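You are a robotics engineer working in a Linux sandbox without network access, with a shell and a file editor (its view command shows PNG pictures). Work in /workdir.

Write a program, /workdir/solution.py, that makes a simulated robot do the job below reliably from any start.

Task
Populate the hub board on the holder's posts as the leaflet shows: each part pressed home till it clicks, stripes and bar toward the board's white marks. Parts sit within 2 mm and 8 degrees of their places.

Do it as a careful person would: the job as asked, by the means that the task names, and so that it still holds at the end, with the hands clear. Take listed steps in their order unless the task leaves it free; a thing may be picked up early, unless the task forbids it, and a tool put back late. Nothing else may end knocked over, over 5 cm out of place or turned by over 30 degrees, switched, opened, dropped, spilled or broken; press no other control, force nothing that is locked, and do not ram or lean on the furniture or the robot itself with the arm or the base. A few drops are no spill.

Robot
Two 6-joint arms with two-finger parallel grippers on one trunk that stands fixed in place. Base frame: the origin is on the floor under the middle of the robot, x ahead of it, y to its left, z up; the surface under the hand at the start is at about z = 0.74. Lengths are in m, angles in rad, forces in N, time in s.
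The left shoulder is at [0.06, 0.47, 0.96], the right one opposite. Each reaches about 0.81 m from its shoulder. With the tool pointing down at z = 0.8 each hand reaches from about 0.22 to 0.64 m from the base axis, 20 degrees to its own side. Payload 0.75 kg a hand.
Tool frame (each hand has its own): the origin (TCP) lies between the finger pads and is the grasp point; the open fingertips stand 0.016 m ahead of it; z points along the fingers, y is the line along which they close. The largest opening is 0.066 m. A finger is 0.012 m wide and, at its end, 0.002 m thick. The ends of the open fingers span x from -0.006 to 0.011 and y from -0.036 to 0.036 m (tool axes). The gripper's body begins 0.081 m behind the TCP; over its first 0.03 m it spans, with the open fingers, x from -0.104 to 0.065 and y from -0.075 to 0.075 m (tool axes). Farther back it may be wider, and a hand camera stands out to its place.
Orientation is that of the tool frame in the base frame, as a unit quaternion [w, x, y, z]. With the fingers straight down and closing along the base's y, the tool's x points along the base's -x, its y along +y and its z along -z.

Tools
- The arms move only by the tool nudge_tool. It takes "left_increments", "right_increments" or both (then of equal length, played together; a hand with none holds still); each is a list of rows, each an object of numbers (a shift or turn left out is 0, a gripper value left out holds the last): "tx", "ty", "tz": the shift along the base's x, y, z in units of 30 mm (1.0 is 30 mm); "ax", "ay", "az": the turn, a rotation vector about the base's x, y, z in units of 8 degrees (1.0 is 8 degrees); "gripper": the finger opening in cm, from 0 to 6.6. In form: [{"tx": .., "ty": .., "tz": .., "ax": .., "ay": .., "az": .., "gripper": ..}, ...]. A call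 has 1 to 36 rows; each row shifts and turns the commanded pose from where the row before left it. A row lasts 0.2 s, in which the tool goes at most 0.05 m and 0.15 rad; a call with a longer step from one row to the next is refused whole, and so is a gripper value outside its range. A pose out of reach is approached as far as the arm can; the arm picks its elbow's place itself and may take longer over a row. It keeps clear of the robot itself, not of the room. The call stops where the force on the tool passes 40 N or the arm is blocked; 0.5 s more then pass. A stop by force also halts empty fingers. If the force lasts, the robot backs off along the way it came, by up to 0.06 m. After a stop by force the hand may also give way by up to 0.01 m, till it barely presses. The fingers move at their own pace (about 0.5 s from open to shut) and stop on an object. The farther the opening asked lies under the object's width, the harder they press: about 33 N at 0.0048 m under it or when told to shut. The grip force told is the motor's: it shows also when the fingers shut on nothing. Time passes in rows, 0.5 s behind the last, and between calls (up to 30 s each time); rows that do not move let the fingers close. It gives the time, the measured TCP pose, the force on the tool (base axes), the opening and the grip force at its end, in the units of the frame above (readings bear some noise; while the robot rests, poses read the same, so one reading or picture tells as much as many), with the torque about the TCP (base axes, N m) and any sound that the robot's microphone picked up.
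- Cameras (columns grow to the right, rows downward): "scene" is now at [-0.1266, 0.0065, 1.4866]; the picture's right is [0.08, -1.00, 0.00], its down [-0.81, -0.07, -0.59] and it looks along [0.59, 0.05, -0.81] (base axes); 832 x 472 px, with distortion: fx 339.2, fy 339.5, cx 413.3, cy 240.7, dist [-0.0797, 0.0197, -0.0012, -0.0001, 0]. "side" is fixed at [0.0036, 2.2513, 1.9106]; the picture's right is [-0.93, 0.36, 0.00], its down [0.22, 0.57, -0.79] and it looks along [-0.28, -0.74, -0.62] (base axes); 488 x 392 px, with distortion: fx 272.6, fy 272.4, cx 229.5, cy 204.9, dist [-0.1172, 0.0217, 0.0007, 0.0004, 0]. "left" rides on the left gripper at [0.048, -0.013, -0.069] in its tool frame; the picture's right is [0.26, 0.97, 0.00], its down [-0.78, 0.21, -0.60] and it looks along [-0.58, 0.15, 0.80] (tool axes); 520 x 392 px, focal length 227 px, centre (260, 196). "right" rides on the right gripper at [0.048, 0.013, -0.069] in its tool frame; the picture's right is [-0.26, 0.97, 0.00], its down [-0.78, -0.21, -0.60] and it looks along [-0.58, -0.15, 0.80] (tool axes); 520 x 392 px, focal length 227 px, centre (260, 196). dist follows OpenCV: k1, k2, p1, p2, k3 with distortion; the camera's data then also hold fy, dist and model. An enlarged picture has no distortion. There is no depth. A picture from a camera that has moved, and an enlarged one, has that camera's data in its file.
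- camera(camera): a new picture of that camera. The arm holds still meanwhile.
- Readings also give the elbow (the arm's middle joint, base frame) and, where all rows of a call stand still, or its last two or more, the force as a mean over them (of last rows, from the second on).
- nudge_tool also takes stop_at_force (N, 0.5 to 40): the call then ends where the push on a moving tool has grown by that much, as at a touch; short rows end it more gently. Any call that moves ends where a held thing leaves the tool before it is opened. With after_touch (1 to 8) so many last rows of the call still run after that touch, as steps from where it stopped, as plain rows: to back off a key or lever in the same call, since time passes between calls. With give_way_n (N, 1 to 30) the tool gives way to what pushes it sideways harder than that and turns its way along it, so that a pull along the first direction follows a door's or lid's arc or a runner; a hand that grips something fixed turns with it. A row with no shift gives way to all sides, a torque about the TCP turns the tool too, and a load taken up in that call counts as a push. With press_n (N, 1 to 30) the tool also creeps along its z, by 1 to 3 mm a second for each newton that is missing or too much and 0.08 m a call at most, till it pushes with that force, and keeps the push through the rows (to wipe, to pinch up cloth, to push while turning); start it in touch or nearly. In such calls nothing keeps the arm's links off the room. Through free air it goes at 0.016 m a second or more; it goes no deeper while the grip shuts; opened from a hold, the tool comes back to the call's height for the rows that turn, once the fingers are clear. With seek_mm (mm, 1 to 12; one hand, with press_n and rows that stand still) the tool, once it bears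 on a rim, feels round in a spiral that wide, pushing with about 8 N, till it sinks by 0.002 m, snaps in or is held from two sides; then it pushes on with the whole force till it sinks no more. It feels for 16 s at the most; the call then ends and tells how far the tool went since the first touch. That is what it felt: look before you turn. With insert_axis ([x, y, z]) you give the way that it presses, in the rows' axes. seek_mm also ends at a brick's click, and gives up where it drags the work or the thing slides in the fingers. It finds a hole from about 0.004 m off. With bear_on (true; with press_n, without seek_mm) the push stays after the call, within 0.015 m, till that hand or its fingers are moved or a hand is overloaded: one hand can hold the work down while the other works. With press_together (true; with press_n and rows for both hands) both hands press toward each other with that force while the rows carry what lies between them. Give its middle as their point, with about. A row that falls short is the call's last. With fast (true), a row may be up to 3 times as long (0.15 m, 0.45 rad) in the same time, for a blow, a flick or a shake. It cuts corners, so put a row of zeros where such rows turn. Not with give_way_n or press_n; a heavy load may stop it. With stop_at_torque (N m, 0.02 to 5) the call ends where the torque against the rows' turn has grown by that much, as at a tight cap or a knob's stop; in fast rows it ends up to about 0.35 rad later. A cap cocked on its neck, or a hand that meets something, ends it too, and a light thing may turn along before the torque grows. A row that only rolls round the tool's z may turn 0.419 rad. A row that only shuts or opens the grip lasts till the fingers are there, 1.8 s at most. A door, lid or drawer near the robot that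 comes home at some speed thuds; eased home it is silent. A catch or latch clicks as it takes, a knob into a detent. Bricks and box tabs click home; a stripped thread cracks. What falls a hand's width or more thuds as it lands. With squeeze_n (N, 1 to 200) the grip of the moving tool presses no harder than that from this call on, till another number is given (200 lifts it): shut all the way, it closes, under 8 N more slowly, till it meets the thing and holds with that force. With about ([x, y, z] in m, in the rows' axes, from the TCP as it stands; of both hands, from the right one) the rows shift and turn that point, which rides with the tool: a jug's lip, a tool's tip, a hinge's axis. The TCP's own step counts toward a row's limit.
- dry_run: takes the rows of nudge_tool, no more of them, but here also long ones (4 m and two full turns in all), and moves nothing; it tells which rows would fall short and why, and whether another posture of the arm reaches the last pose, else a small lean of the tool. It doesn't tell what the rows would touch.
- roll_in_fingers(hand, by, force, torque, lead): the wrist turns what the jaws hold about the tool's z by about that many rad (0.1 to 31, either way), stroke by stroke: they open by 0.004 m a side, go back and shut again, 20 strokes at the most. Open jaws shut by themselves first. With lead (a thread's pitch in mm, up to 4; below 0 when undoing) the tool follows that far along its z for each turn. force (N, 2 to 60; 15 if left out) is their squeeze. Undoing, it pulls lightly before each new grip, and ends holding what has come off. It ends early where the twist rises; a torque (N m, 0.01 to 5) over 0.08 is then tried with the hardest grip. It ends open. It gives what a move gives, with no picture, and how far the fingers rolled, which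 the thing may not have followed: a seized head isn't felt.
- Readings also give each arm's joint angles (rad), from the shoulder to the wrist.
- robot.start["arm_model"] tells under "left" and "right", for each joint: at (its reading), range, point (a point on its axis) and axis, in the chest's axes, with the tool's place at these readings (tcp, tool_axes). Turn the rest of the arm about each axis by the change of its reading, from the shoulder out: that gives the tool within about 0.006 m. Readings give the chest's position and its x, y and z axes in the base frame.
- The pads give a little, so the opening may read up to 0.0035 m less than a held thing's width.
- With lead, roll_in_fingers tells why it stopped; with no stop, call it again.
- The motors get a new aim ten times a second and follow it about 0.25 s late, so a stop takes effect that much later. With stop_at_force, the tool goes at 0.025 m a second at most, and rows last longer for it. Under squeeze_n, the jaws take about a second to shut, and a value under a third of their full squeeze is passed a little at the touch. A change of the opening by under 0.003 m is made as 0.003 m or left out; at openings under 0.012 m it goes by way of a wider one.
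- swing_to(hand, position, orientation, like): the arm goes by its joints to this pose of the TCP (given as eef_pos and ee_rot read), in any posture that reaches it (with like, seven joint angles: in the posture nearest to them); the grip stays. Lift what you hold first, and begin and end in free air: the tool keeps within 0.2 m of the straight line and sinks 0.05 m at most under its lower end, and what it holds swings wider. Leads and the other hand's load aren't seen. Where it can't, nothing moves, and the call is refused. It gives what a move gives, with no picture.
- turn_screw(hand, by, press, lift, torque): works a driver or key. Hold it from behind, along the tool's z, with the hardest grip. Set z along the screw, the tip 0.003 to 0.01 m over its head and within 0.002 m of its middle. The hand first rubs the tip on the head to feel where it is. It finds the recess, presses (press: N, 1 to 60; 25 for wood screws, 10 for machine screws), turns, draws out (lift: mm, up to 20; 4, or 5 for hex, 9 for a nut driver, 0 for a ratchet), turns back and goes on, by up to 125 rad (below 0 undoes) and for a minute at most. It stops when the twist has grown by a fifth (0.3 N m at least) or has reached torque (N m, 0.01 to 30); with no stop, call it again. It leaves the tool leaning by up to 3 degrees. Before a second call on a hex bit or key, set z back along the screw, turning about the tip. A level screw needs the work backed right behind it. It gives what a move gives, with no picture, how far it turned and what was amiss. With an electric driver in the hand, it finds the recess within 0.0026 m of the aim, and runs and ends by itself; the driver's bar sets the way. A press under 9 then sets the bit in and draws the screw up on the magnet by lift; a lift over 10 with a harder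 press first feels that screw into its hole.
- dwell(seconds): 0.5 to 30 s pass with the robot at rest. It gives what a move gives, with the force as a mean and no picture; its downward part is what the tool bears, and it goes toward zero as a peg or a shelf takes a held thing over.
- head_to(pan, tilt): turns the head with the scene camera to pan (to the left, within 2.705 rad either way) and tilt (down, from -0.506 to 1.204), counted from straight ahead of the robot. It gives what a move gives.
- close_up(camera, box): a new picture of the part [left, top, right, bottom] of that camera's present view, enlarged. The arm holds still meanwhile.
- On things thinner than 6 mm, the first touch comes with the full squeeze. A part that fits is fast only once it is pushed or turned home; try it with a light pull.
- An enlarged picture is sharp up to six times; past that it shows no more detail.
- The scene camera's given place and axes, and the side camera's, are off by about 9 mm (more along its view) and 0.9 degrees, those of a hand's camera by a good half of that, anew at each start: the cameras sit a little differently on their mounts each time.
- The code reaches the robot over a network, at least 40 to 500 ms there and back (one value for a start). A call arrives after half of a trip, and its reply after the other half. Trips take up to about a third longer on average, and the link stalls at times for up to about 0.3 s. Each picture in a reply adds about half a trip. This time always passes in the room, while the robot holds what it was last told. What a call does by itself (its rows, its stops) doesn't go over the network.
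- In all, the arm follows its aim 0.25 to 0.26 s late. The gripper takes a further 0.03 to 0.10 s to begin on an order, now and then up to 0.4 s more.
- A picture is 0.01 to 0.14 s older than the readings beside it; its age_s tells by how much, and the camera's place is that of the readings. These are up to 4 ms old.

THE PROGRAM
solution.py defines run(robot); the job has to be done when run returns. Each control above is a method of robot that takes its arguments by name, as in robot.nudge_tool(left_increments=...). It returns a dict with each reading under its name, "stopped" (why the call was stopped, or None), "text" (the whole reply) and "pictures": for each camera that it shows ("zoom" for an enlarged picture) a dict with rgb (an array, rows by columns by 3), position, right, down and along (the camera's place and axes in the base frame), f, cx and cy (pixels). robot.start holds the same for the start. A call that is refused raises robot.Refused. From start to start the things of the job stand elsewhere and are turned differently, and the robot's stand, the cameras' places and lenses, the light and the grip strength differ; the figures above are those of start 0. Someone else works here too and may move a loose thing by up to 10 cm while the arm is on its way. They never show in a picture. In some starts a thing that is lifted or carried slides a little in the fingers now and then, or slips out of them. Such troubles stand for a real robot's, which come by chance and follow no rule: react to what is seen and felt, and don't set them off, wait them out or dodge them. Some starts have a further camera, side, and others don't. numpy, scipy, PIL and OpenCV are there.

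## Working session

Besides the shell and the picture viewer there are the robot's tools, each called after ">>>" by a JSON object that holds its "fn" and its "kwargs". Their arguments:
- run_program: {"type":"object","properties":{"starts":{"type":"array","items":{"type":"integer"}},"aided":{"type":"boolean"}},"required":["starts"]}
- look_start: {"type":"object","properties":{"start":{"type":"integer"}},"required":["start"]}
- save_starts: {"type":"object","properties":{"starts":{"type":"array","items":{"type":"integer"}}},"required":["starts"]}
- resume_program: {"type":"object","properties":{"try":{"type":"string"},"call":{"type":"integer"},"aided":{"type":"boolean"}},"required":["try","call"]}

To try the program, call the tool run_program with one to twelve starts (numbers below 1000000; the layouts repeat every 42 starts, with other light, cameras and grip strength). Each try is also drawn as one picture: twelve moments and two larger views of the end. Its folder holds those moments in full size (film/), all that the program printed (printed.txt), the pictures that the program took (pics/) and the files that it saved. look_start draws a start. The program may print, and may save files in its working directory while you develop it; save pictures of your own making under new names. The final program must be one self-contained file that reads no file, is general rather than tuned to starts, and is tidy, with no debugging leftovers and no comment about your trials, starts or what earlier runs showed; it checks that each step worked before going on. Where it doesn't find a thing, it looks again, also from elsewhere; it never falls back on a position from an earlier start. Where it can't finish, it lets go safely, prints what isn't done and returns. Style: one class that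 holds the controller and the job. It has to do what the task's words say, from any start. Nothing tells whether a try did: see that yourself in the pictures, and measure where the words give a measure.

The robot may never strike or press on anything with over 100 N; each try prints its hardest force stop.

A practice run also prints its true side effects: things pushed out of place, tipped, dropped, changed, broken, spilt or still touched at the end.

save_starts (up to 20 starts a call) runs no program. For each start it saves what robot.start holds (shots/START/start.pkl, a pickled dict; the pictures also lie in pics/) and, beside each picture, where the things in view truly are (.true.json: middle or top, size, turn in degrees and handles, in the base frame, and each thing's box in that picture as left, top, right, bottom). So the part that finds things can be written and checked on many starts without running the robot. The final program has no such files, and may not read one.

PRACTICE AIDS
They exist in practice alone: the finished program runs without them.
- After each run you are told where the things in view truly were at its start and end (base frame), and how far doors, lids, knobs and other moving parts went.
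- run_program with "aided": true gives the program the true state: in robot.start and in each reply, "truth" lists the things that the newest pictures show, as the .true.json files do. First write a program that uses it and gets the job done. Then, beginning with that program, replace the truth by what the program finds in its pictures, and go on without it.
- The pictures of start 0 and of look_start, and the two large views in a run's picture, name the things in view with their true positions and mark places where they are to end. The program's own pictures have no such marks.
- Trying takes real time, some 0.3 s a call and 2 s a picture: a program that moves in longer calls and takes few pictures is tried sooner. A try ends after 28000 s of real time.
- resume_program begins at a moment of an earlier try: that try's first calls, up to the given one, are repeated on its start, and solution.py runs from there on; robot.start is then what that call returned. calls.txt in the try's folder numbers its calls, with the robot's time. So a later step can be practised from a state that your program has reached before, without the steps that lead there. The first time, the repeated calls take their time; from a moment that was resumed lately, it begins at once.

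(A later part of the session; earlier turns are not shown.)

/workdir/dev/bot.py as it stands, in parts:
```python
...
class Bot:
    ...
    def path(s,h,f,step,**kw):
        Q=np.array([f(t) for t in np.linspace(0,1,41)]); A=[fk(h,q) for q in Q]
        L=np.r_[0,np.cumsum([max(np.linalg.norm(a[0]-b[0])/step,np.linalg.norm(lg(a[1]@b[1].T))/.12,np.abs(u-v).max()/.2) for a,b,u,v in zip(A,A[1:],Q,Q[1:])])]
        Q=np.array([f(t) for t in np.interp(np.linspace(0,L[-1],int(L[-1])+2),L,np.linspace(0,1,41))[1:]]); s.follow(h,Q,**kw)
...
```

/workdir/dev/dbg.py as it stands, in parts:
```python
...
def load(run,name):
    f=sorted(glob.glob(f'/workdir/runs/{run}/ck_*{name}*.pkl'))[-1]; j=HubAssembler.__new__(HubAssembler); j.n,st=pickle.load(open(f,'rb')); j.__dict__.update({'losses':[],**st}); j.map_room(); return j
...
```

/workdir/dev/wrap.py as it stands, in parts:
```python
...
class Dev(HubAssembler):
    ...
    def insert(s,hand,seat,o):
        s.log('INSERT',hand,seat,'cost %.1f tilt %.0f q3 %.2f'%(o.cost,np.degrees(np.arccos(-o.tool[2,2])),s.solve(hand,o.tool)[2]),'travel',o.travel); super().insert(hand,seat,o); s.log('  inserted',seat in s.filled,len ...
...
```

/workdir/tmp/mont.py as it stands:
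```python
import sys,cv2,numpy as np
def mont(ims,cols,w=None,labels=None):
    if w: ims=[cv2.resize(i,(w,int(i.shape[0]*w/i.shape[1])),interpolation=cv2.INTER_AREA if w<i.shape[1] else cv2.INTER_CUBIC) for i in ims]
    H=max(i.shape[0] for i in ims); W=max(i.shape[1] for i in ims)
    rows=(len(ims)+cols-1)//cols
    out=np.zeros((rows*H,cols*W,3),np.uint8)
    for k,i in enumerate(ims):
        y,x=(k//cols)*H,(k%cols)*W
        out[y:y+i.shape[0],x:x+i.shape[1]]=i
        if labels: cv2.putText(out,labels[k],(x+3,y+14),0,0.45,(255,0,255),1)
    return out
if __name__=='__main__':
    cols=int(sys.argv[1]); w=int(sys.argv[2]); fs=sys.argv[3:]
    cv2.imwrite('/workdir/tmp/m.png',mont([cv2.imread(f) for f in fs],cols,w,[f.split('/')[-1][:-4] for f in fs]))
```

```bash
cd /workdir && cat src/c_vision.py
```

```text
# ---------------------------------------------------------------- pictures
# A picture has rgb, a camera matrix K and the camera's pose. A view is a piece of it, seen square on
# and scaled to mm at a point of interest, with its edge elements.

def project(picture, points):
    p = apply(inverse(picture.camera), points) @ picture.K.T
    return p[..., :2] / p[..., 2:]


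def on_plane(picture, pixels, height):
    rays = np.c_[pixels, np.ones(len(pixels))] @ (picture.camera[:3, :3] @ np.linalg.inv(picture.K)).T
    return picture.camera[:3, 3] + rays * (height - picture.camera[2, 3]) / rays[:, 2:]


def warp(picture, matrix, size, rgb=None):
    """The picture resampled by a map from new to old pixels, and where it has content."""
    rgb = picture.rgb.astype(np.float32) if rgb is None else rgb
    image = cv2.warpPerspective(rgb, matrix, size, flags=cv2.INTER_CUBIC | cv2.WARP_INVERSE_MAP,
                                borderMode=cv2.BORDER_REPLICATE)
    inside = cv2.warpPerspective(np.ones(rgb.shape[:2], np.uint8), matrix, size,
                                 flags=cv2.INTER_NEAREST | cv2.WARP_INVERSE_MAP)
    return np.clip(image, 0, 255), cv2.erode(inside, np.ones((7, 7)))


def from_above(picture, plane, size):
    """A map of the picture on a plane, one pixel to the mm, with the plane's origin in its middle."""
    T = inverse(picture.camera) @ plane @ shift(np.r_[-np.array(size) / 2, 0])
    return warp(picture, picture.K @ T[:3, [0, 1, 3]], size)


def colour_match(rgb, colour):
    """From 1 where pixels have this colour to -1 where they do not."""
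    r, g, b = np.moveaxis(rgb, -1, 0)
    total = r + g + b + 30
    value = {'red': lambda: np.minimum((r - g) / total - .17, .1 - (g - b) / total) / .04,
             'copper': lambda: np.minimum((r - g) / total - .12, (g - b) / total - .05) / .04,
             'blue': lambda: ((b - g) / total - .22) / .06,
             'mat': lambda: ((b - r) / total - .07) / .04,
             'yellow': lambda: np.minimum((g - b) / total - .15, (r - g) / total + .03) / .04,
             'green': lambda: ((g - np.maximum(r, b)) / total - .04) / .04,
             'black': lambda: np.log(330 / total) / .3}[colour]()
    return np.clip(value, -1, 1)


def view_of(picture, point, half=22., doubt=.4):
    """The view of what lies within half of a point; doubt tells how far its aim may be off."""
    centre, n = picture.camera[:3, 3], 352
    camera, distance, pitch = frame(point - centre, picture.camera[:3, 0], centre), norm(point - centre), 2 * half / n
    K = np.array([[distance / pitch, 0, n / 2 - .5], [0, distance / pitch, n / 2 - .5], [0, 0, 1]])
    density, rgb = picture.K[0, 0] / K[0, 0], picture.rgb.astype(np.float32)
    if density > 1.2:
        rgb = cv2.GaussianBlur(rgb, (0, 0), .45 * density)
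    image, inside = warp(picture, picture.K @ (inverse(picture.camera) @ camera)[:3, :3] @ np.linalg.inv(K), (n, n), rgb)
    blur = max(1., 1 / density)
    smooth = cv2.GaussianBlur(np.sqrt(image + 8), (0, 0), .9 * blur)
    gx, gy = (cv2.Sobel(smooth, -1, a, 1 - a) / 8 for a in (1, 0))
    xx, yy, xy = (gx * gx).sum(2), (gy * gy).sum(2), (gx * gy).sum(2)
    slope = np.sqrt(np.hypot(xx - yy, 2 * xy))
    row, column = np.nonzero((slope > .03 / blur) & (inside > 0))
    normal = direction(.5 * np.arctan2(2 * xy, xx - yy)[row, column])[:, :2]
    far_before, before, peak, after, far_after = (
        map_coordinates(slope, [row + o * normal[:, 1], column + o * normal[:, 0]], order=1)
        for o in (-3.5 * blur, -1, 0, 1, 3.5 * blur))
    sharp = (peak - np.minimum(far_before, far_after)) * blur
    keep = (peak > before) & (peak >= after) & (sharp > max(.05, 3 * np.median(slope) * blur)) & (sharp > .45 * peak * blur)
    offset = (before - after) / (2 * (before + after - 2 * peak) - 1e-9)
    points = (np.c_[column, row] + offset[:, None] * normal - n / 2 + .5) * pitch
    return Record(camera=camera, distance=distance, half=half, pitch=pitch, image=image.astype(np.uint8), inside=inside,
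                  points=np.vstack([points[keep], (999, 999)]), normals=np.vstack([normal[keep], (1, 0)]),
                  strength=np.r_[np.sqrt(np.minimum(sharp[keep] / .25, 1)), 0], trees={}, doubt=doubt,
                  screens=placed(inverse(camera), picture.screens))


def sample(view, layer, uv):
    index = np.clip(((uv + view.half) / view.pitch).astype(int), 0, len(layer) - 1)
    return layer[index[..., 1], index[..., 0]]


def in_view(view, points):
    seen = apply(inverse(view.camera), points)
    return seen[..., :2] / seen[..., 2:] * view.distance


def within(corners, points, margin):
    """Whether points of a plane lie in the hull of some corners, widened by a margin."""
    sides = ConvexHull(corners).equations
    return (points @ sides[:, :2].T + sides[:, 2]).max(1) < margin


def busyness(view, points):
    """The length of the edges round each point, as far as they do not all run the same way."""
    weight = np.exp(-cdist(in_view(view, points), view.points, 'sqeuclidean') / 72) * view.strength * view.pitch
    return weight.sum(1) - np.abs(weight @ (view.normals @ [1, 1j]) ** 2)


def in_sight(view, uv):
    return (np.abs(uv).max(-1) < view.half) * sample(view, view.inside, uv)


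def nearest_edge(view, uv, normals, scale):
    """Distance to, and index of, the view's nearest edge element of like direction."""
    def key(p, n):
        return np.concatenate([p, scale * (n[..., :1] ** 2 - n[..., 1:] ** 2), 2 * scale * n[..., :1] * n[..., 1:]], -1)
    if scale not in view.trees:
        view.trees[scale] = cKDTree(key(view.points, view.normals))
    distance, index = view.trees[scale].query(key(uv, normals), distance_upper_bound=2 * scale)
    return np.minimum(distance, 99), np.minimum(index, len(view.points) - 1)


def behind_solids(solids, points, rays):
    """Whether the rays from these points run into one of a model's solids."""
    hidden, skin = np.zeros(points.shape[:-1], bool), .12
    rays = np.where(np.abs(rays) < 1e-6, 1e-6, rays)
    for x, y, bottom, top, a, b in solids:
        p = points - np.float32([x, y, (bottom + top) / 2])
        halves = {2: (top - bottom) / 2, 0: a, 1: b} if b else {2: (top - bottom) / 2}
        spans = [(-p[..., i] / rays[..., i], (half - skin) / np.abs(rays[..., i])) for i, half in halves.items()]
        if not b:
            flat = (rays[..., :2] ** 2).sum(-1)
            middle = -(p * rays)[..., :2].sum(-1) / flat
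            square = middle ** 2 - ((p[..., :2] ** 2).sum(-1) - (a - skin) ** 2) / flat
            spans.append((middle, np.sign(square) * np.sqrt(np.abs(square))))
        hidden |= np.min([m + w for m, w in spans], 0) > np.maximum(np.max([m - w for m, w in spans], 0), 0)
    return hidden


def behind_screens(screens, eye, points, skin=.25):
    """Whether points are hidden from an eye by a convex screen such as a finger."""
    rays = (points - eye).astype(np.float32)
    hidden = np.zeros(rays.shape[:-1], bool)
    for normals, offsets in screens:
        slope = rays @ normals.T.astype(np.float32)
        cut = (offsets - skin - eye @ normals.T).astype(np.float32) / np.where(np.abs(slope) < 1e-6, 1e-6, slope)
        hidden |= np.minimum(np.where(slope > 0, cut, 9).min(-1), .994) > np.where(slope < 0, cut, 0).max(-1)
    return hidden


def draw(model, T, view):
    """Places, normals, visible weights and camera coordinates of a model's edges at the poses T."""
    edges, local = model.edges, (inverse(view.camera) @ T).astype(np.float32)
    rays = inverse(local)[:, None, :3, 3].astype(np.float32) - edges[:, :3]
    points = edges[:, :3] + edges[:, 6:7] * unit(np.cross(edges[:, 3:6], rays))
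    seen = points @ local[:, :3, :3].transpose(0, 2, 1) + local[:, None, :3, 3]
    tangent = edges[:, 3:6] @ local[:, :3, :3].transpose(0, 2, 1)
    uv = seen[..., :2] / seen[..., 2:]
    along = tangent[..., :2] - uv * tangent[..., 2:]
    hidden = behind_solids(model.solids, points, rays) | behind_screens(view.screens, ORIGIN, seen)
    weight = edges[:, 7] * norm(along) * ~hidden
    facing = (unit(edges[model.plain:, :3] * [1, 1, 0]) * unit(rays[:, model.plain:])).sum(-1)
    weight[:, model.plain:] *= np.clip(3 * facing - .6, 0, 1)
    return uv * view.distance, unit(along)[..., ::-1] * [-1, 1], weight, seen


def paint_score(model, T, views):
    """How well the model's patches of colour agree with the views; white and dim count against the first patch."""
    score = np.zeros(len(T))
    for view in views:
        local, base = inverse(view.camera) @ T, None
        for colour, weight, patch in model.paint:
            seen, normals = apply(local, patch[:, :3]), patch[:, 3:] @ local[:, :3, :3].transpose(0, 2, 1)
            uv = seen[..., :2] / seen[..., 2:] * view.distance
            facing = np.maximum(-(normals * unit(seen)).sum(-1) - .2, 0)
            facing = facing * in_sight(view, uv) * ~behind_screens(view.screens, ORIGIN, seen, -.4)
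            rgb = sample(view, view.image, uv).astype(float)
            level = np.log(rgb.min(-1) + 10)
            if base is None:
                match, base = colour_match(rgb, colour), ((facing * level).sum(1) + 1.2) / (facing.sum(1) + .3)
            else:
                match = np.clip((level - base[:, None] - .45) / .3, -1, 1)
                match = match if colour == 'white' else -2 * np.maximum(match, 0)
            score += weight * (facing * match).sum(1) / np.maximum(facing.sum(1), .15 * len(patch))
    return score


def refine(model, T, views, widths=(1, 1, .6, .6, .35, .35, .2, .2), doubt=None):
    """Draw the poses T onto the views' edges; doubt is their covariance (turn, then shift).

    The results come best first, each with its score and the share of its edges that were found.
    """
    start, T, n = T, T.copy(), 6 + 2 * len(views)
    prior = np.diag(np.r_[np.zeros(6), np.repeat([(.15 / view.doubt) ** 2 for view in views], 2)])
    prior = np.tile(prior, (len(T), 1, 1))
    if doubt is not None:
        prior[:, :6, :6] = .15 ** 2 * np.linalg.inv(doubt)
    state = np.zeros((len(T), n))
    for width in np.multiply(widths, max(views[0].pitch / .15, 1)):
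        middle = apply(T, model.middle)
        state[:, :6] = np.c_[twist(T @ inverse(start)), middle - apply(start, model.middle)]
        A, b = prior + np.diag([20.] * 3 + [.5] * (n - 3)), -(prior @ state[..., None])[..., 0]
        found = total = 0
        for i, view in enumerate(views):
            uv, normals, weight, seen = draw(model, T, view)
            uv = uv + state[:, None, 6 + 2 * i:8 + 2 * i]
            weight = weight * in_sight(view, uv)
            distance, index, use = np.full(weight.shape, 99.), np.zeros(weight.shape, int), weight > 0
            distance[use], index[use] = nearest_edge(view, uv[use], normals[use], max(1.5 * width, .4))
            pull = np.exp(-.5 * (distance / width) ** 2) * view.strength[index] * weight
            across = np.concatenate([normals, -(normals * uv).sum(-1, keepdims=True) / view.distance], -1)
            across = across * view.distance / seen[..., 2:] @ view.camera[:3, :3].T
            J = np.zeros(weight.shape + (n,))
            J[..., :3], J[..., 3:6] = np.cross(apply(view.camera, seen) - middle[:, None], across), across
            J[..., 6 + 2 * i:8 + 2 * i] = normals
            A += (J * pull[..., None]).transpose(0, 2, 1) @ J
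            b += np.einsum('hn,hnj->hj', pull * ((view.points[index] - uv) * normals).sum(-1), J)
            found, total = found + pull.sum(1), total + weight.sum(1)
        step = np.linalg.solve(A, b[..., None])[..., 0]
        T, state = shift(step[:, 3:6]) @ about(turn(step[:, :3]), middle) @ T, state + step
    score = found - .25 * total + paint_score(model, T, views) - 20 * np.einsum('hi,hij,hj->h', state, prior, state)
    return [Record(pose=T[i], score=score[i], share=found[i] / (total[i] + 1e-6), length=total[i])
            for i in np.argsort(-score)]


def search(model, T, views, reach, cell=.75, keep=16):
    """The most promising of the poses T, each shifted by up to reach to where it fits best."""
    k = int(np.ceil(reach / cell))
    steps = np.stack(grid(*[np.arange(-k, k + 1)] * 3), -1)
    steps = steps[norm(steps) <= k]
    scores = -.1 * norm(steps).astype(np.float32)
    for view in views:
        n = int(2 * view.half / cell)
        uv = np.stack(np.meshgrid(*[(np.arange(n) + .5) * cell - view.half] * 2), -1)
        shape, turns = (8, n, n, 2), direction(np.arange(8) * np.pi / 8)[:, None, None, :2]
        distance, index = nearest_edge(view, np.broadcast_to(uv, shape), np.broadcast_to(turns, shape), cell * 4 / 3)
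        field = (np.exp(-.5 * (distance / cell) ** 2) * view.strength[index] - .3) * in_sight(view, uv)
        field = np.pad(field.astype(np.float32), ((0, 0), (k, k), (k, k)))
        windows = np.lib.stride_tricks.sliding_window_view(field, (2 * k + 1,) * 2, (1, 2)).reshape(8 * n * n, -1)
        uv, normals, weight, _ = draw(model, T, view)
        i, j = np.nonzero(weight * (np.abs(uv).max(-1) < view.half))
        x, y = np.clip(((uv[i, j] + view.half) / cell).astype(int), 0, n - 1).T
        way = np.round(np.arctan2(normals[i, j, 1], normals[i, j, 0]) * 8 / np.pi).astype(int) % 8
        template = sparse.csr_matrix((weight[i, j].astype(np.float32), (i, (way * n + y) * n + x)), (len(T), 8 * n * n))
        x, y = np.round(steps @ view.camera[:3, :2]).astype(int).T + k
        scores = scores + (template @ windows)[:, y * (2 * k + 1) + x]
    T = shift(steps[scores.argmax(1)] * cell) @ T
    chosen = []
    for i in np.argsort(-scores.max(1) - paint_score(model, T, views))[:40 * keep]:
        if len(chosen) < keep and all(np.sum(T[i, :3, :3] * T[j, :3, :3]) < 2.92 for j in chosen):
            chosen.append(i)
    return T[chosen]


def register(view, model, T, reach):
    """The shift of a view, across its line of sight, by which a model shows in it; and the edge length found."""
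    uv, normals, weight, _ = (a[0] for a in draw(model, T[None], view))
    use = weight * in_sight(view, uv) > 0
    uv, normals, weight = uv[use], normals[use], weight[use]
    cell = max(.25, reach / 7)
    steps = np.stack(grid(*[np.arange(-reach, reach + .01, cell)] * 2), -1)[:, None]
    distance, index = nearest_edge(view, uv + steps, np.broadcast_to(normals, (len(steps),) + uv.shape), 2 * cell)
    offset = steps[np.argmax(np.exp(-.5 * (distance / cell) ** 2) * view.strength[index] @ weight), 0]
    for width in (cell, cell / 2, cell / 2, .15 + cell / 9, .1 + cell / 9):
        distance, index = nearest_edge(view, uv + offset, normals, max(2 * width, .4))
        pull = np.exp(-.5 * (distance / width) ** 2) * view.strength[index] * weight
        error = ((view.points[index] - uv - offset) * normals).sum(1)
        offset = offset + np.linalg.solve(normals.T * pull @ normals + .2 * np.eye(2), normals.T @ (pull * error))
    return view.camera[:3, :2] @ offset, np.linalg.eigvalsh(normals.T * pull @ normals)[0]


def track(model, T, views, reach, doubt):
    """The fit next to a pose, which first slides, as level as may be, to where the views show it."""
    seen = np.cumsum([register(view, model, T, reach)[0] for view in views], 0)
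    across = np.cumsum([view.camera[:3, :2] @ view.camera[:3, :2].T for view in views], 0) + np.diag([0, 0, .01])
    return refine(model, shift([*np.linalg.solve(across, seen[..., None])[..., 0], ORIGIN]) @ T, views, doubt=doubt)[0]


def identify(views, point, kinds, leaning):
    """The best fit of a part of one of these kinds that lies, or may also lean, near a point."""
    fits = [Record(score=-np.inf, share=0)]
    for kind in kinds:
        colour, model, T = PARTS[kind].colour, part_model(kind), resting_attitudes(kind)
        if not colour or max((colour_match(view.image.astype(float), colour) > 0).mean() for view in views) > .003:
            if leaning:
                T = np.concatenate([T, pose(Rotation.random(1500, random_state=0).as_matrix())])
            fit = refine(model, search(model, shift(point - middle_of(kind, T)) @ T, views, 9), views)[0]
            if fit.share > .44:
                T = search(model, shift(middle_of(kind, fit.pose) - middle_of(kind, T)) @ T, views, 6, keep=8)
                fit = refine(model, np.concatenate([T, lookalikes(kind, fit.pose)]), views)[0]
            fits.append(Record(kind=kind, pose=fit.pose, score=fit.score / len(views), share=fit.share))
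    return max(fits, key=lambda fit: fit.score)


def dark_spots(picture, radius):
    level = np.log(picture.rgb.astype(np.float32).sum(2) + 20)
    level = cv2.GaussianBlur(level, (0, 0), max(.7, .45 * radius))
    disc = cv2.getStructuringElement(cv2.MORPH_ELLIPSE, (2 * int(2 * radius) + 3,) * 2)
    depth = cv2.morphologyEx(level, cv2.MORPH_CLOSE, disc) - level
    floor = np.maximum(3 * cv2.blur(depth, (int(16 * radius) + 1,) * 2), .22)
    y, x = np.add(np.nonzero(((depth == cv2.dilate(depth, np.ones((3, 3)))) & (depth > floor))[3:-3, 3:-3]), 3)
    sides = ((depth[y, x - 1], depth[y, x + 1]), (depth[y - 1, x], depth[y + 1, x]))
    return np.c_[x, y] + np.stack([(a - b) / (2 * (a + b - 2 * depth[y, x]) - 1e-6) for a, b in sides], -1)


def find_holes(picture, holes, plate):
    """The camera's pose in the frame of a plate that lies roughly as given, from its pattern of holes."""
    local = Record(camera=inverse(plate) @ picture.camera, K=picture.K)
    spots = dark_spots(picture, .7 * picture.K[0, 0] / inverse(local.camera)[2, 3])
    flat = on_plane(local, spots, 0)[:, :2]
    flat, guesses, best = flat[norm(flat) < 110], [], None
    if len(flat) < 12:
        return None
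    for angle, scale in product(np.radians(np.arange(-9, 10, 1.5)), np.arange(.82, 1.19, .03)):
        pattern = scale * apply(spin(EZ, angle), holes)
        steps = (flat[:, None] - pattern[:, :2]).reshape(-1, 2)
        cells = (steps[np.abs(steps).max(1) < 40] // 2 + 20).astype(int) @ [40, 1]
        votes = cv2.blur(np.bincount(cells, minlength=1600).reshape(40, 40).astype(np.float32), (2, 2))
        peaks = (votes * (votes == cv2.dilate(votes, np.ones((9, 9))))).ravel()
        guesses += [(peaks[i], pattern + np.r_[2 * np.array(divmod(i, 40)) - 40, 0]) for i in np.argsort(-peaks)[:3]]
    tree, seen_from = cKDTree(spots), inverse(local.camera)
    for _, pattern in sorted(guesses, key=lambda guess: -guess[0])[:60]:
        uv, r, t = project(local, pattern), twist(seen_from)[:, None], seen_from[:3, 3:].copy()
        for gate in (7, 5, 4, 3, 2, 1.2, 1.2):
            distance, index = tree.query(uv)
            near = distance < gate
            if near.sum() < 12:
                break
            _, r, t = cv2.solvePnP(holes[near], spots[index[near]], picture.K, None, r, t, True)
            uv = cv2.projectPoints(holes, r, t, picture.K, None)[0][:, 0]
        else:
            score = np.exp(-2 * distance ** 2).sum()
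            if score > (best.score if best else .6 * len(holes)):
                best = Record(score=score, camera=inverse(shift(t[:, 0]) @ turn(r[:, 0])), centre=holes[near].mean(0))
    return best


def find_corners(picture, colour, size, near, extent=(800, 640)):
    """The corners of a rectangle of this colour and size that lies in the plane of the pose near, or None."""
    image, inside = from_above(picture, near, extent)
    mask = cv2.morphologyEx(((colour_match(image, colour) > 0) * inside).astype(np.uint8), cv2.MORPH_OPEN, np.ones((3, 3)))
    mask, found = cv2.morphologyEx(mask, cv2.MORPH_CLOSE, np.ones((5, 5))), []
    for contour in cv2.findContours(mask, cv2.RETR_EXTERNAL, cv2.CHAIN_APPROX_NONE)[0]:
        centre, sides, angle = cv2.minAreaRect(contour)
        quarters = round(angle / 90)
        sides = np.roll(sides, quarters)
        misfit = np.abs(sides / size - 1).max()
        if misfit < .13:
            found.append((misfit, shift([*centre, 0]) @ spin(EZ, np.radians(angle - 90 * quarters)), sides, contour[:, 0]))
    if not found:
        return None
    _, T, sides, contour = min(found, key=lambda plate: plate[0])
    points, lines = apply(inverse(T), np.c_[contour, 0 * contour[:, 0]])[:, :2], []
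    for axis, sign in ((1, -1), (0, 1), (1, 1), (0, -1)):
        along, out = points[:, 1 - axis], sign * points[:, axis]
        slope, level = grid(np.linspace(-.06, .06, 41), sides[axis] / 2 - np.arange(0, 14, .5))
        best = np.argmax(np.exp(-(out - level[:, None] - slope[:, None] * along) ** 2).sum(1))
        lines.append(np.r_[np.roll([sign, -slope[best]], axis), -level[best] - .5])
    corners = np.cross(np.roll(lines, 1, 0), lines)
    return apply(near @ shift(np.r_[-np.array(extent) / 2, 0]) @ T, corners / corners[:, 2:] - EZ)


def plate_pose(corners):
    return frame(EZ, corners[1] + corners[2] - corners[0] - corners[3], corners.mean(0))


def camera_by_corners(picture, seen, true):
    """The pose from which a picture was taken, given where it seems to show some corners and where they are."""
    start = inverse(picture.camera)
    _, r, t = cv2.solvePnP(true, project(picture, seen), picture.K, None, twist(start)[:, None], start[:3, 3:].copy(), True)
    return inverse(shift(t[:, 0]) @ turn(r[:, 0]))


def find_clutter(picture, mat, size):
    """The outlines of large things that lie on the table beside the mat."""
    image, inside = from_above(picture, mat, size)
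    u, v = np.abs(np.meshgrid(*[np.arange(n) - n / 2 for n in size]))
    beside = (inside > 0) & (u > MAT_SIZE[0] / 2 + 8) & (v < 215)
    level = np.log(cv2.GaussianBlur(image, (0, 0), 2) + 15)
    level -= np.median(level[beside & (u < MAT_SIZE[0] / 2 + 70)], 0)
    mask = (beside & (np.ptp(level, axis=2) > .35)).astype(np.uint8)
    mask = cv2.morphologyEx(cv2.morphologyEx(mask, cv2.MORPH_OPEN, np.ones((7, 7))), cv2.MORPH_CLOSE, np.ones((5, 5)))
    contours = [c[:, 0] for c in cv2.findContours(mask, cv2.RETR_EXTERNAL, cv2.CHAIN_APPROX_SIMPLE)[0] if cv2.contourArea(c) > 1500]
    return [apply(mat, np.c_[c - np.array(size) / 2, 0 * c[:, 0]]) for c in contours]


def odd_spots(picture, plane, size):
    """A map of how much each place on a plane differs from the lines of background that run through it."""
    image, inside = from_above(picture, plane, size)
    level = np.log(cv2.GaussianBlur(image, (0, 0), .8) + 15)
    level = level + 1.5 * (level - level.mean(2, keepdims=True))
    odd = np.min([norm(level - median_filter(level, shape)) for shape in ((51, 1, 1), (1, 51, 1))], 0)
    return cv2.GaussianBlur(np.minimum(odd, .5) * inside, (0, 0), 2.5)
```

```bash
cd /workdir && cat src/a_geom.py dev/wrap.py tmp/ed.py
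```

```text
"""Populate the hub board on the holder's posts, in the leaflet's order.

Each arm first calibrates itself on the hole patterns of the board and the foams. Parts are found
and measured by fitting edge models to enlarged pictures. A part is picked up as it lies, passed
from hand to hand until the hold suits its seat, felt into its holes while the free hand's camera
watches, and pressed till it snaps.

Lengths are in mm, angles in rad and forces in N. Poses are 4 x 4 matrices; most helpers take
stacks of them. A part's frame has its origin under its body, z up and x along its pins.
"""
from collections import Counter
from contextlib import suppress
from functools import lru_cache
from itertools import product
from types import SimpleNamespace as Record

import cv2
import numpy as np
from scipy import sparse
from scipy.ndimage import map_coordinates, median_filter
from scipy.optimize import least_squares
from scipy.spatial import ConvexHull, cKDTree
from scipy.spatial.distance import cdist
from scipy.spatial.transform import Rotation

# ---------------------------------------------------------------- poses

EX, EY, EZ = np.eye(3)
ORIGIN = np.zeros(3)


def norm(v):
    return np.linalg.norm(v, axis=-1)


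def unit(v):
    return np.asarray(v) / (norm(v)[..., None] + 1e-9)


def pose(rotation=np.eye(3), place=ORIGIN):
    out = np.zeros(np.broadcast_shapes(np.shape(rotation)[:-2], np.shape(place)[:-1]) + (4, 4))
    out[..., :3, :3], out[..., :3, 3], out[..., 3, 3] = rotation, place, 1
    return out


def shift(place):
    return pose(place=place)


def turn(vector):
    """Rotation by a rotation vector."""
    return spin(unit(vector), norm(vector))


def spin(axis, angle):
    K, angle = np.cross(np.eye(3), np.asarray(axis)[..., None, :]), np.asarray(angle)[..., None, None]
    return pose(np.eye(3) + np.sin(angle) * K + (1 - np.cos(angle)) * (K @ K))


def twist(T):
    """Rotation vector of a pose."""
    return Rotation.from_matrix(T[..., :3, :3].reshape(-1, 3, 3)).as_rotvec().reshape(T.shape[:-2] + (3,))


def inverse(T):
    R = np.swapaxes(T[..., :3, :3], -1, -2)
    return pose(R, -(R @ T[..., :3, 3:])[..., 0])


def apply(T, points):
    """A point, or a list of points, under each of the poses."""
    points = np.asarray(points)
    if points.ndim == 1:
        return T[..., :3, :3] @ points + T[..., :3, 3]
    return points @ np.swapaxes(T[..., :3, :3], -1, -2) + T[..., None, :3, 3]


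def about(rotation, point):
    return shift(point) @ rotation @ shift(-np.asarray(point))


def frame(z, x, place=ORIGIN):
    """The pose with this z axis whose x axis is nearest to x."""
    z = unit(z)
    y = unit(np.cross(z, x))
    return pose(np.stack(np.broadcast_arrays(np.cross(y, z), y, z), -1), place)


def heading(T):
    return np.arctan2(T[..., 1, 0], T[..., 0, 0])


def direction(azimuth, elevation=0.):
    c = np.cos(elevation)
    return np.stack(np.broadcast_arrays(c * np.cos(azimuth), c * np.sin(azimuth), np.sin(elevation)), -1)


def grid(*axes):
    """All combinations of the axes' values, one array for each axis."""
    return [a.ravel() for a in np.meshgrid(*axes, indexing='ij')]


# ---------------------------------------------------------------- the arms

HANDS = ('left', 'right')
OTHER = {'left': 'right', 'right': 'left'}
SIDE = {'left': 1, 'right': -1}
SHOULDER = {h: np.array([60., 470. * SIDE[h], 960.]) for h in HANDS}
SENSE = {'left': np.array([-1., 1, 1, -1, 1, -1]), 'right': np.ones(6)}
UPPER_ARM, FOREARM, WRIST_TO_TCP, ELBOW_OFFSET = 305.8, 300., 199.7, .1961
JOINT_LOW = np.array([-3., -1.75, .5, -2.95, .2, -2.95])
JOINT_HIGH = np.array([3., 1.19, 2.9, 2.95, 2.05, 2.95])
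SLACK = np.array([2.5, 14.7, 6.3, 2.9, 2.9, 3.]) * 1e-3     # how far friction holds a joint behind its aim
PLATFORM = (216., 868.)                                     # its front and its top, with the robot's margin
STIFFNESS = np.array([170., 240, 330, 70, 170, 30]) * 1e3
SAG_LOAD = np.array([0, 11., 4, 5, 5, 0])                   # the weight at the hand that each joint gives way to
CAMERA = {h: frame([-.5772, .1532 * s, .8021], [.2566 * s, .9665, 0], [47.8, -12.9 * s, -69.2])
          for h, s in SIDE.items()}
FOCAL, PICTURE = 227.4, np.array([520., 392.])


def chain(hand, q):
    """Nominal pose of the tool, and the axes and origins of the joints."""
    q = q * SENSE[hand]
    base = spin(EZ, q[..., 0])
    fore = base @ spin(EY, q[..., 1] + q[..., 2])
    roll = fore @ spin(EZ, q[..., 3])
    tool = roll @ spin(EY, q[..., 4]) @ spin(EZ, q[..., 5])
    elbow = SHOULDER[hand] + UPPER_ARM * (base @ spin(EY, q[..., 1] + ELBOW_OFFSET))[..., :3, 2]
    wrist = elbow + FOREARM * fore[..., :3, 2]
    tool[..., :3, 3] = wrist + WRIST_TO_TCP * tool[..., :3, 2]
    axes = [T[..., :3, i] for T, i in zip((base, base, base, fore, roll, tool), (2, 1, 1, 2, 1, 2))]
    origins = np.broadcast_arrays(SHOULDER[hand], SHOULDER[hand], elbow, wrist, wrist, wrist)
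    return tool, np.stack(axes, -2) * SENSE[hand][:, None], np.stack(origins, -2)


def forward(hand, q):
    return chain(hand, q)[0]


def jacobian(hand, q, point=ORIGIN):
    tool, axes, origins = chain(hand, q)
    return np.swapaxes(np.concatenate([np.cross(axes, apply(tool, point)[..., None, :] - origins), axes], -1), -1, -2)


def commanded(hand, aims):
    """The poses to command so that the soft joints, under the arm's weight, pull toward these angles."""
    return forward(hand, aims + SAG_LOAD * jacobian(hand, aims, -130 * EZ)[..., 2, :] / STIFFNESS)


def backward(hand, T):
    """Nominal joint angles for a pose of the tool; the arm is stretched where that is too far."""
    w = apply(T, -WRIST_TO_TCP * EZ) - SHOULDER[hand]
    d = norm(w)
    pan, dip = np.arctan2(w[..., 1], w[..., 0]), np.arctan2(norm(w[..., :2]), w[..., 2])
    upper, fore = (np.arccos(np.clip((a * a + d * d - b * b) / (2 * a * d), -1, 1))
                   for a, b in ((UPPER_ARM, FOREARM), (FOREARM, UPPER_ARM)))
    M = inverse(spin(EZ, pan) @ spin(EY, dip + fore)) @ T
    return SENSE[hand] * np.stack([
        pan, dip - upper - ELBOW_OFFSET, fore + upper + ELBOW_OFFSET, np.arctan2(M[..., 1, 2], M[..., 0, 2]),
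        np.arccos(np.clip(M[..., 2, 2], -1, 1)), np.arctan2(M[..., 2, 1], -M[..., 2, 0])], -1)


def sharpen(hand, q, q_doubt, T, turn_doubt):
    """Roughly known joint angles, improved by a reading of the tool's nominal pose."""
    seen, weight = forward(hand, q), np.repeat([20, 1 / turn_doubt], 3)
    error = np.r_[T[:3, 3] - seen[:3, 3], twist(T @ inverse(seen))]
    A = jacobian(hand, q) * weight[:, None]
    return q + np.linalg.solve(A.T @ A + np.eye(6) / q_doubt ** 2, A.T @ (error * weight))


def eased(hand, path, pace):
    """Steps of at most pace mm along a path of joint angles, starting and ending gently."""
    T = forward(hand, path)
    rows = np.max([norm(np.diff(T[:, :3, 3], axis=0)) / pace, norm(twist(T[1:] @ inverse(T[:-1]))) / .12,
                   np.abs(np.diff(path, axis=0)).max(1) / .22], 0)
    rows = np.r_[0, np.cumsum(rows + 1e-9)]
    count = int(rows[-1] + 2 * min(rows[-1], 1)) + 1
    speed = np.minimum(np.minimum(np.arange(count), np.arange(count)[::-1]) * .4 + .25, 1)
    return np.stack([np.interp(np.cumsum(speed) / speed.sum() * rows[-1], rows, joint) for joint in path.T], -1)


def corrections(hand, x):
    """Joint offsets, true stand of the arm and true camera mount from 18 calibration values."""
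    stand = shift(x[..., 15:18]) @ about(turn(x[..., 12:15]), SHOULDER[hand])
    mount = shift(x[..., 9:12]) @ about(turn(x[..., 6:9]), CAMERA[hand][:3, 3]) @ CAMERA[hand]
    return x[..., :6], stand, mount


def camera_pose(hand, q, x):
    offsets, stand, mount = corrections(hand, x)
    return stand @ forward(hand, q + offsets) @ mount


CALIBRATION_SPREAD = np.r_[[.015] * 3, [.06] * 3, [.008] * 3, [6.] * 3, [.008] * 3, [7.] * 3]

# ---------------------------------------------------------------- the gripper's shape, in the tool's frame

TIP_LOW, TIP_HIGH, TIP_END, TIP_THICK = -1.4, 8.6, 16.1, 1.75
FLARE_LOW, FLARE_HIGH, FLARE_INNER, FLARE_OUTER = .41, .21, .105, .40
TIP = np.array([(TIP_LOW + TIP_HIGH) / 2, 0, TIP_END])
BODY = ((-27, 29, -75, 75, -101, -71), (-104, -56, -22, 22, -138, -91), (-113, -27, -22, 22, -126, -91),
        (29, 65, -24, 24, -100, -66), (-45, 45, -36, 36, -215, -101))
BALLS = np.array([(4, 0, 8, 14), (2, 0, -15, 26), (0, 0, -48, 42), (50, 0, -80, 26), (-85, 0, -113, 38),
                  (-45, 0, -110, 30), (0, 0, -135, 48), (0, 0, -195, 48)]
                 + [(0, y, -86, 33) for y in (-58, -20, 20, 58)], float)


def finger_point(side, gap, across, outward, back):
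    """A point of a finger: across and outward run from 0 to 1, back counts mm from its end."""
    low, high = TIP_LOW - FLARE_LOW * back, TIP_HIGH + FLARE_HIGH * back + .11 * np.maximum(back - 20, 0)
    inner, outer = FLARE_INNER * back, TIP_THICK + FLARE_OUTER * back
    y = side * (gap / 2 + inner + outward * (outer - inner))
    return np.stack(np.broadcast_arrays(low + across * (high - low), y, TIP_END - back), -1)


def finger_solids(gap, travel=0.):
    """Both fingers as half-spaces n.p <= c, swept from gap to gap + travel."""
    solids = []
    for side in (-1, 1):
        normals = unit([(0, 0, 1), (-1, 0, FLARE_LOW), (1, 0, FLARE_HIGH + .04), (0, -side, -FLARE_INNER),
                        (0, side, FLARE_OUTER), (0, 0, -1)])
        points = [(0, 0, TIP_END), (TIP_LOW, 0, TIP_END), (TIP_HIGH, 0, TIP_END), (0, side * gap / 2, TIP_END),
                  (0, side * ((gap + travel) / 2 + TIP_THICK), TIP_END), (0, 0, -72)]
        solids.append((normals, (normals * points).sum(1)))
    return solids


def box_solid(bounds):
    """A box, given by its least and greatest x, y and z, as half-spaces."""
    return np.kron(np.eye(3), [[-1], [1]]), np.array(bounds) * np.tile([-1, 1], 3)


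BODY_SOLIDS = [box_solid(bounds) for bounds in BODY]


def placed(T, solids):
    return [(normals @ T[:3, :3].T, offsets + normals @ T[:3, :3].T @ T[:3, 3]) for normals, offsets in solids]


def distance_to(solids, points):
    """A lower bound of each point's distance from the solids, below zero inside."""
    return np.min([(points @ normals.T - offsets).max(-1) for normals, offsets in solids], 0)


@lru_cache(None)
def finger_skin(gap, travel):
    """Points on the edges of both fingers, swept from gap to gap + travel."""
    ends = [finger_point(side, gap + travel * outward, across, outward, 0.) for side in (-1, 1)
            for across, outward in product(np.linspace(0, 1, 7), np.linspace(0, 1, 4)) if across % 1 * (outward % 1) == 0]
    backs = np.array([1.3, 2.6, 4, 5.5, 7.5, 10, 13, 17, 22, 29, 38, 50])
    return np.vstack(ends + [finger_point(side, gap + travel * outward, across, outward, backs)
                             for side, across, outward in product((-1, 1), (0, 1), (0, 1))])


def body_skin(step, boxes=BODY):
    points = []
    for box in np.reshape(boxes, (-1, 3, 2)):
        p = np.stack(grid(*[np.linspace(a, b, int((b - a) / step) + 2) for a, b in box]), -1)
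        points.append(p[distance_to(BODY_SOLIDS, p) > -1])
    return np.vstack(points)


BODY_SKIN, FINE_BODY_SKIN = body_skin(30), body_skin(10, BODY[:-1])
OUTLINE = np.vstack([body_skin(999), finger_point(*grid((-1, 1), [66], (0, 1), [1], [0])), [TIP + 22 * EZ]])


def arm_balls(hand, q, first=0):
    """Centres and radii of balls that enclose the hand and the forearm; the first three are the fingers."""
    tool, _, origins = chain(hand, q)
    fore = origins[..., 3:4, :] + np.linspace(.15, 1, 6)[:, None] * (origins[..., 2:3, :] - origins[..., 3:4, :])
    return np.concatenate([apply(tool, BALLS[first:, :3]), fore], -2), np.r_[BALLS[first:, 3], [50] * 6]


def gap_between(a, b):
    """The least distance between two sets of balls."""
    return (norm(a[0][..., :, None, :] - b[0][..., None, :, :]) - a[1][:, None] - b[1]).min((-2, -1))


def over_platform(hand, q):
    """How far the arm stays above the space that the robot keeps free over its own platform."""
    centres = arm_balls(hand, q)[0]
    return np.maximum(centres[..., 2] - PLATFORM[1], 4 * (centres[..., 0] - PLATFORM[0])).min(-1)


def strain(hand, q):
    """A cost for postures near the arm's limits; infinite beyond them, or where the arm meets the robot."""
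    fold = -85 * np.sin(q[:, 4]) * np.cos(q[:, 5]) - 87 * np.cos(q[:, 4])
    room = np.minimum(q - JOINT_LOW, JOINT_HIGH - q)
    cost = (np.maximum(1 - room / [.1, .1, .65, .2, .3, .2], 0) ** 2 * [1, 1, 8, 1, 1, 1]).sum(1)
    cost[(room < 0).any(1) | (fold > 95)] = np.inf
    live = np.flatnonzero(cost < np.inf)
    above = over_platform(hand, q[live])
    cost[live] += np.where(above > 3, 3 * np.maximum(1 - above / 25, 0) ** 2, np.inf)
    return cost
"""dev wrapper: logs calls/pictures, checkpoints"""
import sys,os,traceback; sys.path.insert(0,'/workdir/dev')
from dbg import *
import main
class Counted:
    def __init__(s,robot,n=0): s._r=robot; s.n=n; s.start=robot.start; s.Refused=robot.Refused; s.last=robot.start
    def __getattr__(s,k):
        f=getattr(s._r,k)
        def g(**kw):
            r=f(**kw); s.n+=1; s.last=r; return r
        return g
def fmt(T): return '%s h%.0f'%(np.round(T[:3,3],1),np.degrees(heading(T)))
class Dev(HubAssembler):
    def __init__(s,robot,ck=None):
        s.moves=[]; s.t0=time.time(); s.L=open('log.txt','w',buffering=1); s.depth=0; s.fits=[]; s.keep=True
        if ck:
            n,st=pickle.load(open(ck,'rb')); s.robot=Counted(robot,n); s.__dict__.update({'losses':[],**st}); s.map_room()
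        else: super().__init__(Counted(robot))
        for name in('refine',):
            f=getattr(main,name); f=getattr(f,'orig',f)
            def g(model,T,views,*a,f=f,**k):
                r=f(model,T,views,*a,**k); s.fits.append((model,r[0],views)); s.fits=s.fits[-20:]; return r
            g.orig=f; setattr(main,name,g)
    def log(s,*a): print('%d t%.0f'%(s.robot.n,s.reply['t']),*a,file=s.L)
    def picture(s,camera,point=None,span=None):
        p=super().picture(camera,point,span); p.hand=camera; p.n=s.robot.n; p.point=point; p.truth=s.robot.last.get('truth')
        if camera in HANDS: p.tool=s.tool(camera); p.gap=s.arms[camera].gap; p.tools={h:(s.tool(h),s.arms[h].gap,copy.deepcopy(s.arms[h].part)) for h in HANDS}
        if s.keep: pickle.dump(p,open('p%04d.pkl'%p.n,'wb'))
        return p
    def send(s,hand,aims=(),gap=None,rest=0):
        a=s.arms[hand]; q0=a.q.copy(); aim0=a.aim.copy()
        try: super().send(hand,aims,gap,rest)
        finally:
            s.moves.append(dict(n=s.robot.n,t=s.reply['t'],h=hand,q0=q0,aim0=aim0,aims=np.array(aims),q=a.q.copy(),F=a.force,gap=a.gap,tool=s.tool(hand),bias=a.bias))
            for l in s.reply['text'].split('\n'):
                if not l.startswith(('t:','left_','right_','chest','head','left joints allow','right joints allow','stops so far')): s.log('TEXT',l[:300])
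    def settle(s,hand,T,way,tol,*a):
        n=len(s.moves)
        try: return super().settle(hand,T,way,tol,*a)
        finally: s.log('  settle',hand[0],tol,' '.join('%.1f,%.1f,%.1f'%tuple(apply(m['tool'],TIP)-apply(T,TIP)) for m in s.moves[n:]))
    def shot(s,tag,fit=None):
        model,f,views=fit or s.fits[-1]
        cv2.imwrite('f%04d_%s.jpg'%(s.robot.n,tag),np.hstack([np.vstack([v.image[...,::-1],overlay(v,[(model,f.pose)])]) for v in views]))
    def examine(s,point,kinds):
        s.fits=[]; r,b=super().examine(point,kinds)
        best=sorted(s.fits,key=lambda f:-f[1].score/len(f[2]))
        name={id(part_model(k)):k for k in PARTS}
        s.log('examine',point.round(),r and '%s %s %s beside %.2f'%(r.kind,middle_of(r.kind,r.pose).round(1),r.pose[2,:3].round(2),b.strength),' '.join('%s:%.0f/%.2f'%(name[id(m)],f.score/len(v),f.share) for m,f,v in best[:3]))
        if best: s.shot('ex',best[0])
        s.fits=[]
        return r,b
    def sight_board(s,b): r=super().sight_board(b); s.log('board',r is not None and (fmt(r),r[2,:2].round(3))); return r
    def sight_holder(s): r=super().sight_holder(); s.log('holder',fmt(r),s.fits[-1][1].share); s.shot('holder'); return r
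    def fit_fingers(s,h): super().fit_fingers(h); F=s.arms[h].fingers; s.log('fingers',h,apply(F,TIP)-TIP,twist(F),[round(f[1].share,2) for f in s.fits[-2:]]); s.shot('fing')
    def fit_hold(s,hand,views,*a):
        p=s.arms[hand].part; h0=p.hold.copy(); n=len(s.fits); r=super().fit_hold(hand,views,*a); f=s.fits[-1][1]
        s.log('  hold'+'B'*len(a),hand[0],p.kind,r,'views',len(views),'share %.2f len %.0f'%(f.share,f.length),'d',middle_of(p.kind,p.hold)-middle_of(p.kind,h0),'rot',twist(p.hold@inverse(h0)),'mid',middle_of(p.kind,p.hold),'gap %.1f'%s.arms[hand].gap,'bite',np.ravel(bite(p.kind,p.hold[None])))
        cv2.imwrite('f%04d_hold.jpg'%s.robot.n,np.hstack([np.vstack([v.image[...,::-1],overlay(v,[(part_model(p.kind),s.tool(hand)@p.hold if r else f.pose),(finger_model(s.arms[hand].gap),s.tool(hand))]+[(board_model(s.filled),s.plates['board'])]*(v.doubt==.08))]) for v in views])); return r
    def pick_up(s,plan):
        k=plan.pick; s.log('PICK',plan.hand,plan.part.kind,middle_of(plan.part.kind,plan.part.pose).round(),'cost %.1f own %.1f'%(plan.cost,k.cost),'rough'*plan.rough,'tilt %.0f'%np.degrees(np.arccos(-k.tool[2,2])),'hz %.2f'%k.hold[2,2],'w',k.width,k.travel,'bite',np.ravel(bite(plan.part.kind,k.hold[None])))
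        super().pick_up(plan)
    def close_on(s,hand,T,width,*a):
        if s.fits: s.log('  last fit %.2f'%s.fits[-1][1].share); s.shot('close')
        try: super().close_on(hand,T,width,*a)
        finally: s.log('  closed gap %.1f for %.1f'%(s.arms[hand].gap,width),'err',apply(inverse(T)@s.tool(hand),TIP)-TIP,twist(inverse(T)@s.tool(hand)))
    def put_down(s,hand): s.log('PUT',hand); super().put_down(hand)
    def hand_over(s,g,m): s.log('HANDOVER from',g,'cost %.1f offer %.1f'%(m.cost,m.offer.cost),'at',s.tool(g,m.q)[:3,3].round(),'w',m.offer.width); super().hand_over(g,m)
    def insert(s,hand,seat,o):
        s.log('INSERT',hand,seat,'cost %.1f tilt %.0f q3 %.2f'%(o.cost,np.degrees(np.arccos(-o.tool[2,2])),s.solve(hand,o.tool)[2]),'travel',o.travel); super().insert(hand,seat,o); s.log('  inserted',seat in s.filled,len(s.filled))
    def measure_at_seat(s,hand,seat):
        b=s.plates['board']; s.fits=[]
        try: return super().measure_at_seat(hand,seat)
        finally:
            D=inverse(b)@s.plates['board']; O=min((inverse(T)@s.tool(hand)@s.arms[hand].part.hold for T in s.seat_poses(seat)),key=lambda D:norm(twist(D)))
            s.log('  board d',D[:3,3],twist(D)*1e3,'share',s.fits and round(s.fits[0][1].share,2),'| tips',apply(O,-pin_length(seat[0])*EZ),'rot',twist(O))
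    def feel_in(s,hand,home,w):
        n=len(s.moves); p=s.arms[hand].part
        try: super().feel_in(hand,home,w)
        finally: s.log('  feel',' '.join('%.1f,%.1f,%.1f/%.0f/%.0fN'%(*(apply(m['tool']@p.hold,-pin_length(p.kind)*EZ)-home[:3,3]),1e3*twist(inverse(home)@m['tool']@p.hold)[2],m['F'][2]) for m in s.moves[n:]))
    def press(s,hand,point,way):
        n=len(s.moves); a=apply(s.tool(hand),point)
        try: super().press(hand,point,way)
        finally: s.log('  press way %.1f'%way,' '.join('%.1f,%.1f,%.1f/%.0fN'%(*(apply(m['tool'],point)-a),m['F'][2]) for m in s.moves[n:]))
    def persist(s,tries,step,*a):
        def f(*a):
            try: return step(*a)
            except (RuntimeError,s.robot.Refused) as e: s.log('TROUBLE',e); raise
            finally:
                if s.robot.n!=getattr(s,'lastck',-1): s.lastck=s.robot.n; s.checkpoint(step.__name__)
        super().persist(tries,f,*a)
    def assemble(s,first=0):
        try: super().assemble()
        except Exception: s.log(traceback.format_exc()); s.checkpoint('err'); print('CRASH')
        s.log('END',len(s.filled))
    def attempt(s,n,step,*a):
        try: s.persist(n,step,*a); return True
        except RuntimeError as e: s.log('GIVE UP',step.__name__,a,e)
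        except Exception: s.log(traceback.format_exc()); s.checkpoint('err'); print('CRASH')
    def explore(s,first=0,limit=6500,seats=None,tries=20):
        import shutil; shutil.copy('/workdir/dev/main.py','main_used.txt')
        for n,step,*a in ((4,s.calibrate),(4,s.survey,set(PARTS),.17),(12,s.bring_near),(14,s.mount_board),(4,s.survey,set(PARTS),.12),(12,s.bring_near))[first:]:
            s.log('STAGE',step.__name__,dict(s.missing()))
            if not s.attempt(n,step,*a) and step!=s.bring_near: return
        for seat in s.open_seats()[:seats]:
            if s.reply['t']>limit: break
            s.log('STAGE',seat,dict(s.missing()))
            if not s.attempt(tries,s.advance,seat): s.attempt(4,s.stand_clear)
        s.attempt(4,s.stand_clear); s.log('END',len(s.filled)); print('filled',len(s.filled))
    def state(s): return {k:v for k,v in s.__dict__.items() if k not in('robot','L','moves','t0','fits','depth','keep','reliefs','ground')}
    def checkpoint(s,name):
        pickle.dump((s.robot.n,s.state()),open('ck_%04d_%s.pkl'%(s.robot.n,name),'wb')); pickle.dump(s.moves,open('moves.pkl','wb'))
        s.log('CK real %.0f'%(time.time()-s.t0))
import copy
def sub(p,a,b,n=1):
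    p='/workdir/src/'+[f for f in __import__('os').listdir('/workdir/src') if f.startswith(p)][0] if len(p)==1 else p
    s=open(p).read(); assert a in s,(p,a[:60]); open(p,'w').write(s.replace(a,b,n))
def between(p,a,b,new):
    p='/workdir/src/'+[f for f in __import__('os').listdir('/workdir/src') if f.startswith(p)][0] if len(p)==1 else p
    s=open(p).read(); i=s.index(a); k=s.index(b,i) if b else len(s); open(p,'w').write(s[:i]+new+s[k:])
```

```bash
cd /workdir && cat dev/dbg.py; ls runs | tail -20; cat > tmp/z1.py <<'E'
import sys; sys.path.insert(0,'/workdir/dev')
from dbg import *
import glob
for r in sorted(glob.glob('/workdir/runs/042_*')):
    out=[]
    for f in sorted(glob.glob(r+'/p[0-9]*.pkl'))[:900]:
        p=pickle.load(open(f,'rb'))
        if p.hand=='scene' and p.point is not None: out.append((p.n,p.rgb.shape[:2],round(p.K[0,0])))
    print(r,out[:12])
E
python3 tmp/z1.py
```

```text
import sys; sys.path.insert(0,'/workdir/dev'); sys.path.insert(0,'/workdir/tmp')
import pickle,time,cv2,numpy as np
from main import *
from mont import mont
np.set_printoptions(precision=2,suppress=True,linewidth=170)
OLD=dict(scap='small_cap',lcap='large_cap',xtal='crystal')
def oldpic(p,screens=()):
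    return Record(rgb=p['rgb'],K=np.array([[p['f'],0,p['cx']-.5],[0,p['f'],p['cy']-.5],[0,0,1]]),camera=pose(np.c_[p['right'],p['down'],p['along']],p['position']),screens=screens)
def overlay(view,items,scale=1,edges=False):
    im=cv2.resize(view.image,None,fx=scale,fy=scale,interpolation=cv2.INTER_CUBIC)[...,::-1].copy()
    def px(uv): return ((uv+view.half)/view.pitch*scale-.5)
    if edges:
        for p in px(view.points[:-1]): im[int(np.clip(p[1]+.5,0,len(im)-1)),int(np.clip(p[0]+.5,0,len(im)-1))]=(0,255,255)
    for j,(m,T) in enumerate(items):
        uv,n,w,_=(a[0] for a in draw(m,T[None],view))
        for p,nn,ww in zip(px(uv),n,w):
            if ww>0 and np.abs(p).max()<1e4:
                t=np.array([nn[1],-nn[0]])*1.6*scale
                cv2.line(im,tuple(np.round((p-t)*16).astype(int)),tuple(np.round((p+t)*16).astype(int)),[(0,255,0),(255,0,255),(255,255,0)][j%3],1,cv2.LINE_AA,4)
    return im
def show(ims,cols,w=None,labels=None,name='m'): cv2.imwrite('/workdir/tmp/%s.png'%name,mont(ims,cols,w,labels))
import glob
def load(run,name):
    f=sorted(glob.glob(f'/workdir/runs/{run}/ck_*{name}*.pkl'))[-1]; j=HubAssembler.__new__(HubAssembler); j.n,st=pickle.load(open(f,'rb')); j.__dict__.update({'losses':[],**st}); j.map_room(); return j
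def pic(run,n): return pickle.load(open(f'/workdir/runs/{run}/p{n:04d}.pkl','rb'))
def pics(run,a,b): return [pickle.load(open(g,'rb')) for g in sorted(glob.glob(f'/workdir/runs/{run}/p[0-9]*.pkl')) if a<=int(g[-8:-4])<=b]
def moves(run): return pickle.load(open(f'/workdir/runs/{run}/moves.pkl','rb'))
040_start31
040_start33
040_start7
041_start0
041_start10
041_start11
041_start2
041_start24
041_start31
041_start33
041_start7
042_start45
042_start49
042_start51
042_start63
042_start66
042_start70
042_start73
042_start76
043_start51
/workdir/runs/042_start45 [(5, (474, 832), 763), (72, (474, 832), 867)]
/workdir/runs/042_start49 [(5, (474, 832), 763), (72, (474, 832), 869), (230, (474, 832), 869)]
/workdir/runs/042_start51 [(5, (474, 832), 763), (69, (474, 832), 874), (164, (474, 832), 874)]
/workdir/runs/042_start63 [(5, (474, 832), 763), (69, (474, 832), 834), (174, (474, 832), 834), (291, (474, 832), 834), (480, (474, 832), 834), (542, (474, 832), 834), (1141, (474, 832), 834)]
/workdir/runs/042_start66 [(5, (474, 832), 763), (70, (474, 832), 906), (1096, (474, 832), 906), (1150, (474, 832), 906), (1638, (474, 832), 906), (2063, (474, 832), 906)]
/workdir/runs/042_start70 [(5, (474, 832), 763), (69, (474, 832), 872), (506, (474, 832), 872), (697, (474, 832), 872), (703, (474, 832), 872), (709, (474, 832), 872), (715, (474, 832), 872), (731, (474, 832), 872), (737, (474, 832), 872), (743, (474, 832), 872), (749, (474, 832), 872), (765, (474, 832), 872)]
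/workdir/runs/042_start73 [(5, (474, 832), 763), (75, (474, 832), 907), (182, (474, 832), 907), (1340, (474, 832), 907), (1812, (474, 832), 907), (2063, (474, 832), 907)]
/workdir/runs/042_start76 [(5, (474, 832), 763), (73, (474, 832), 906)]
```

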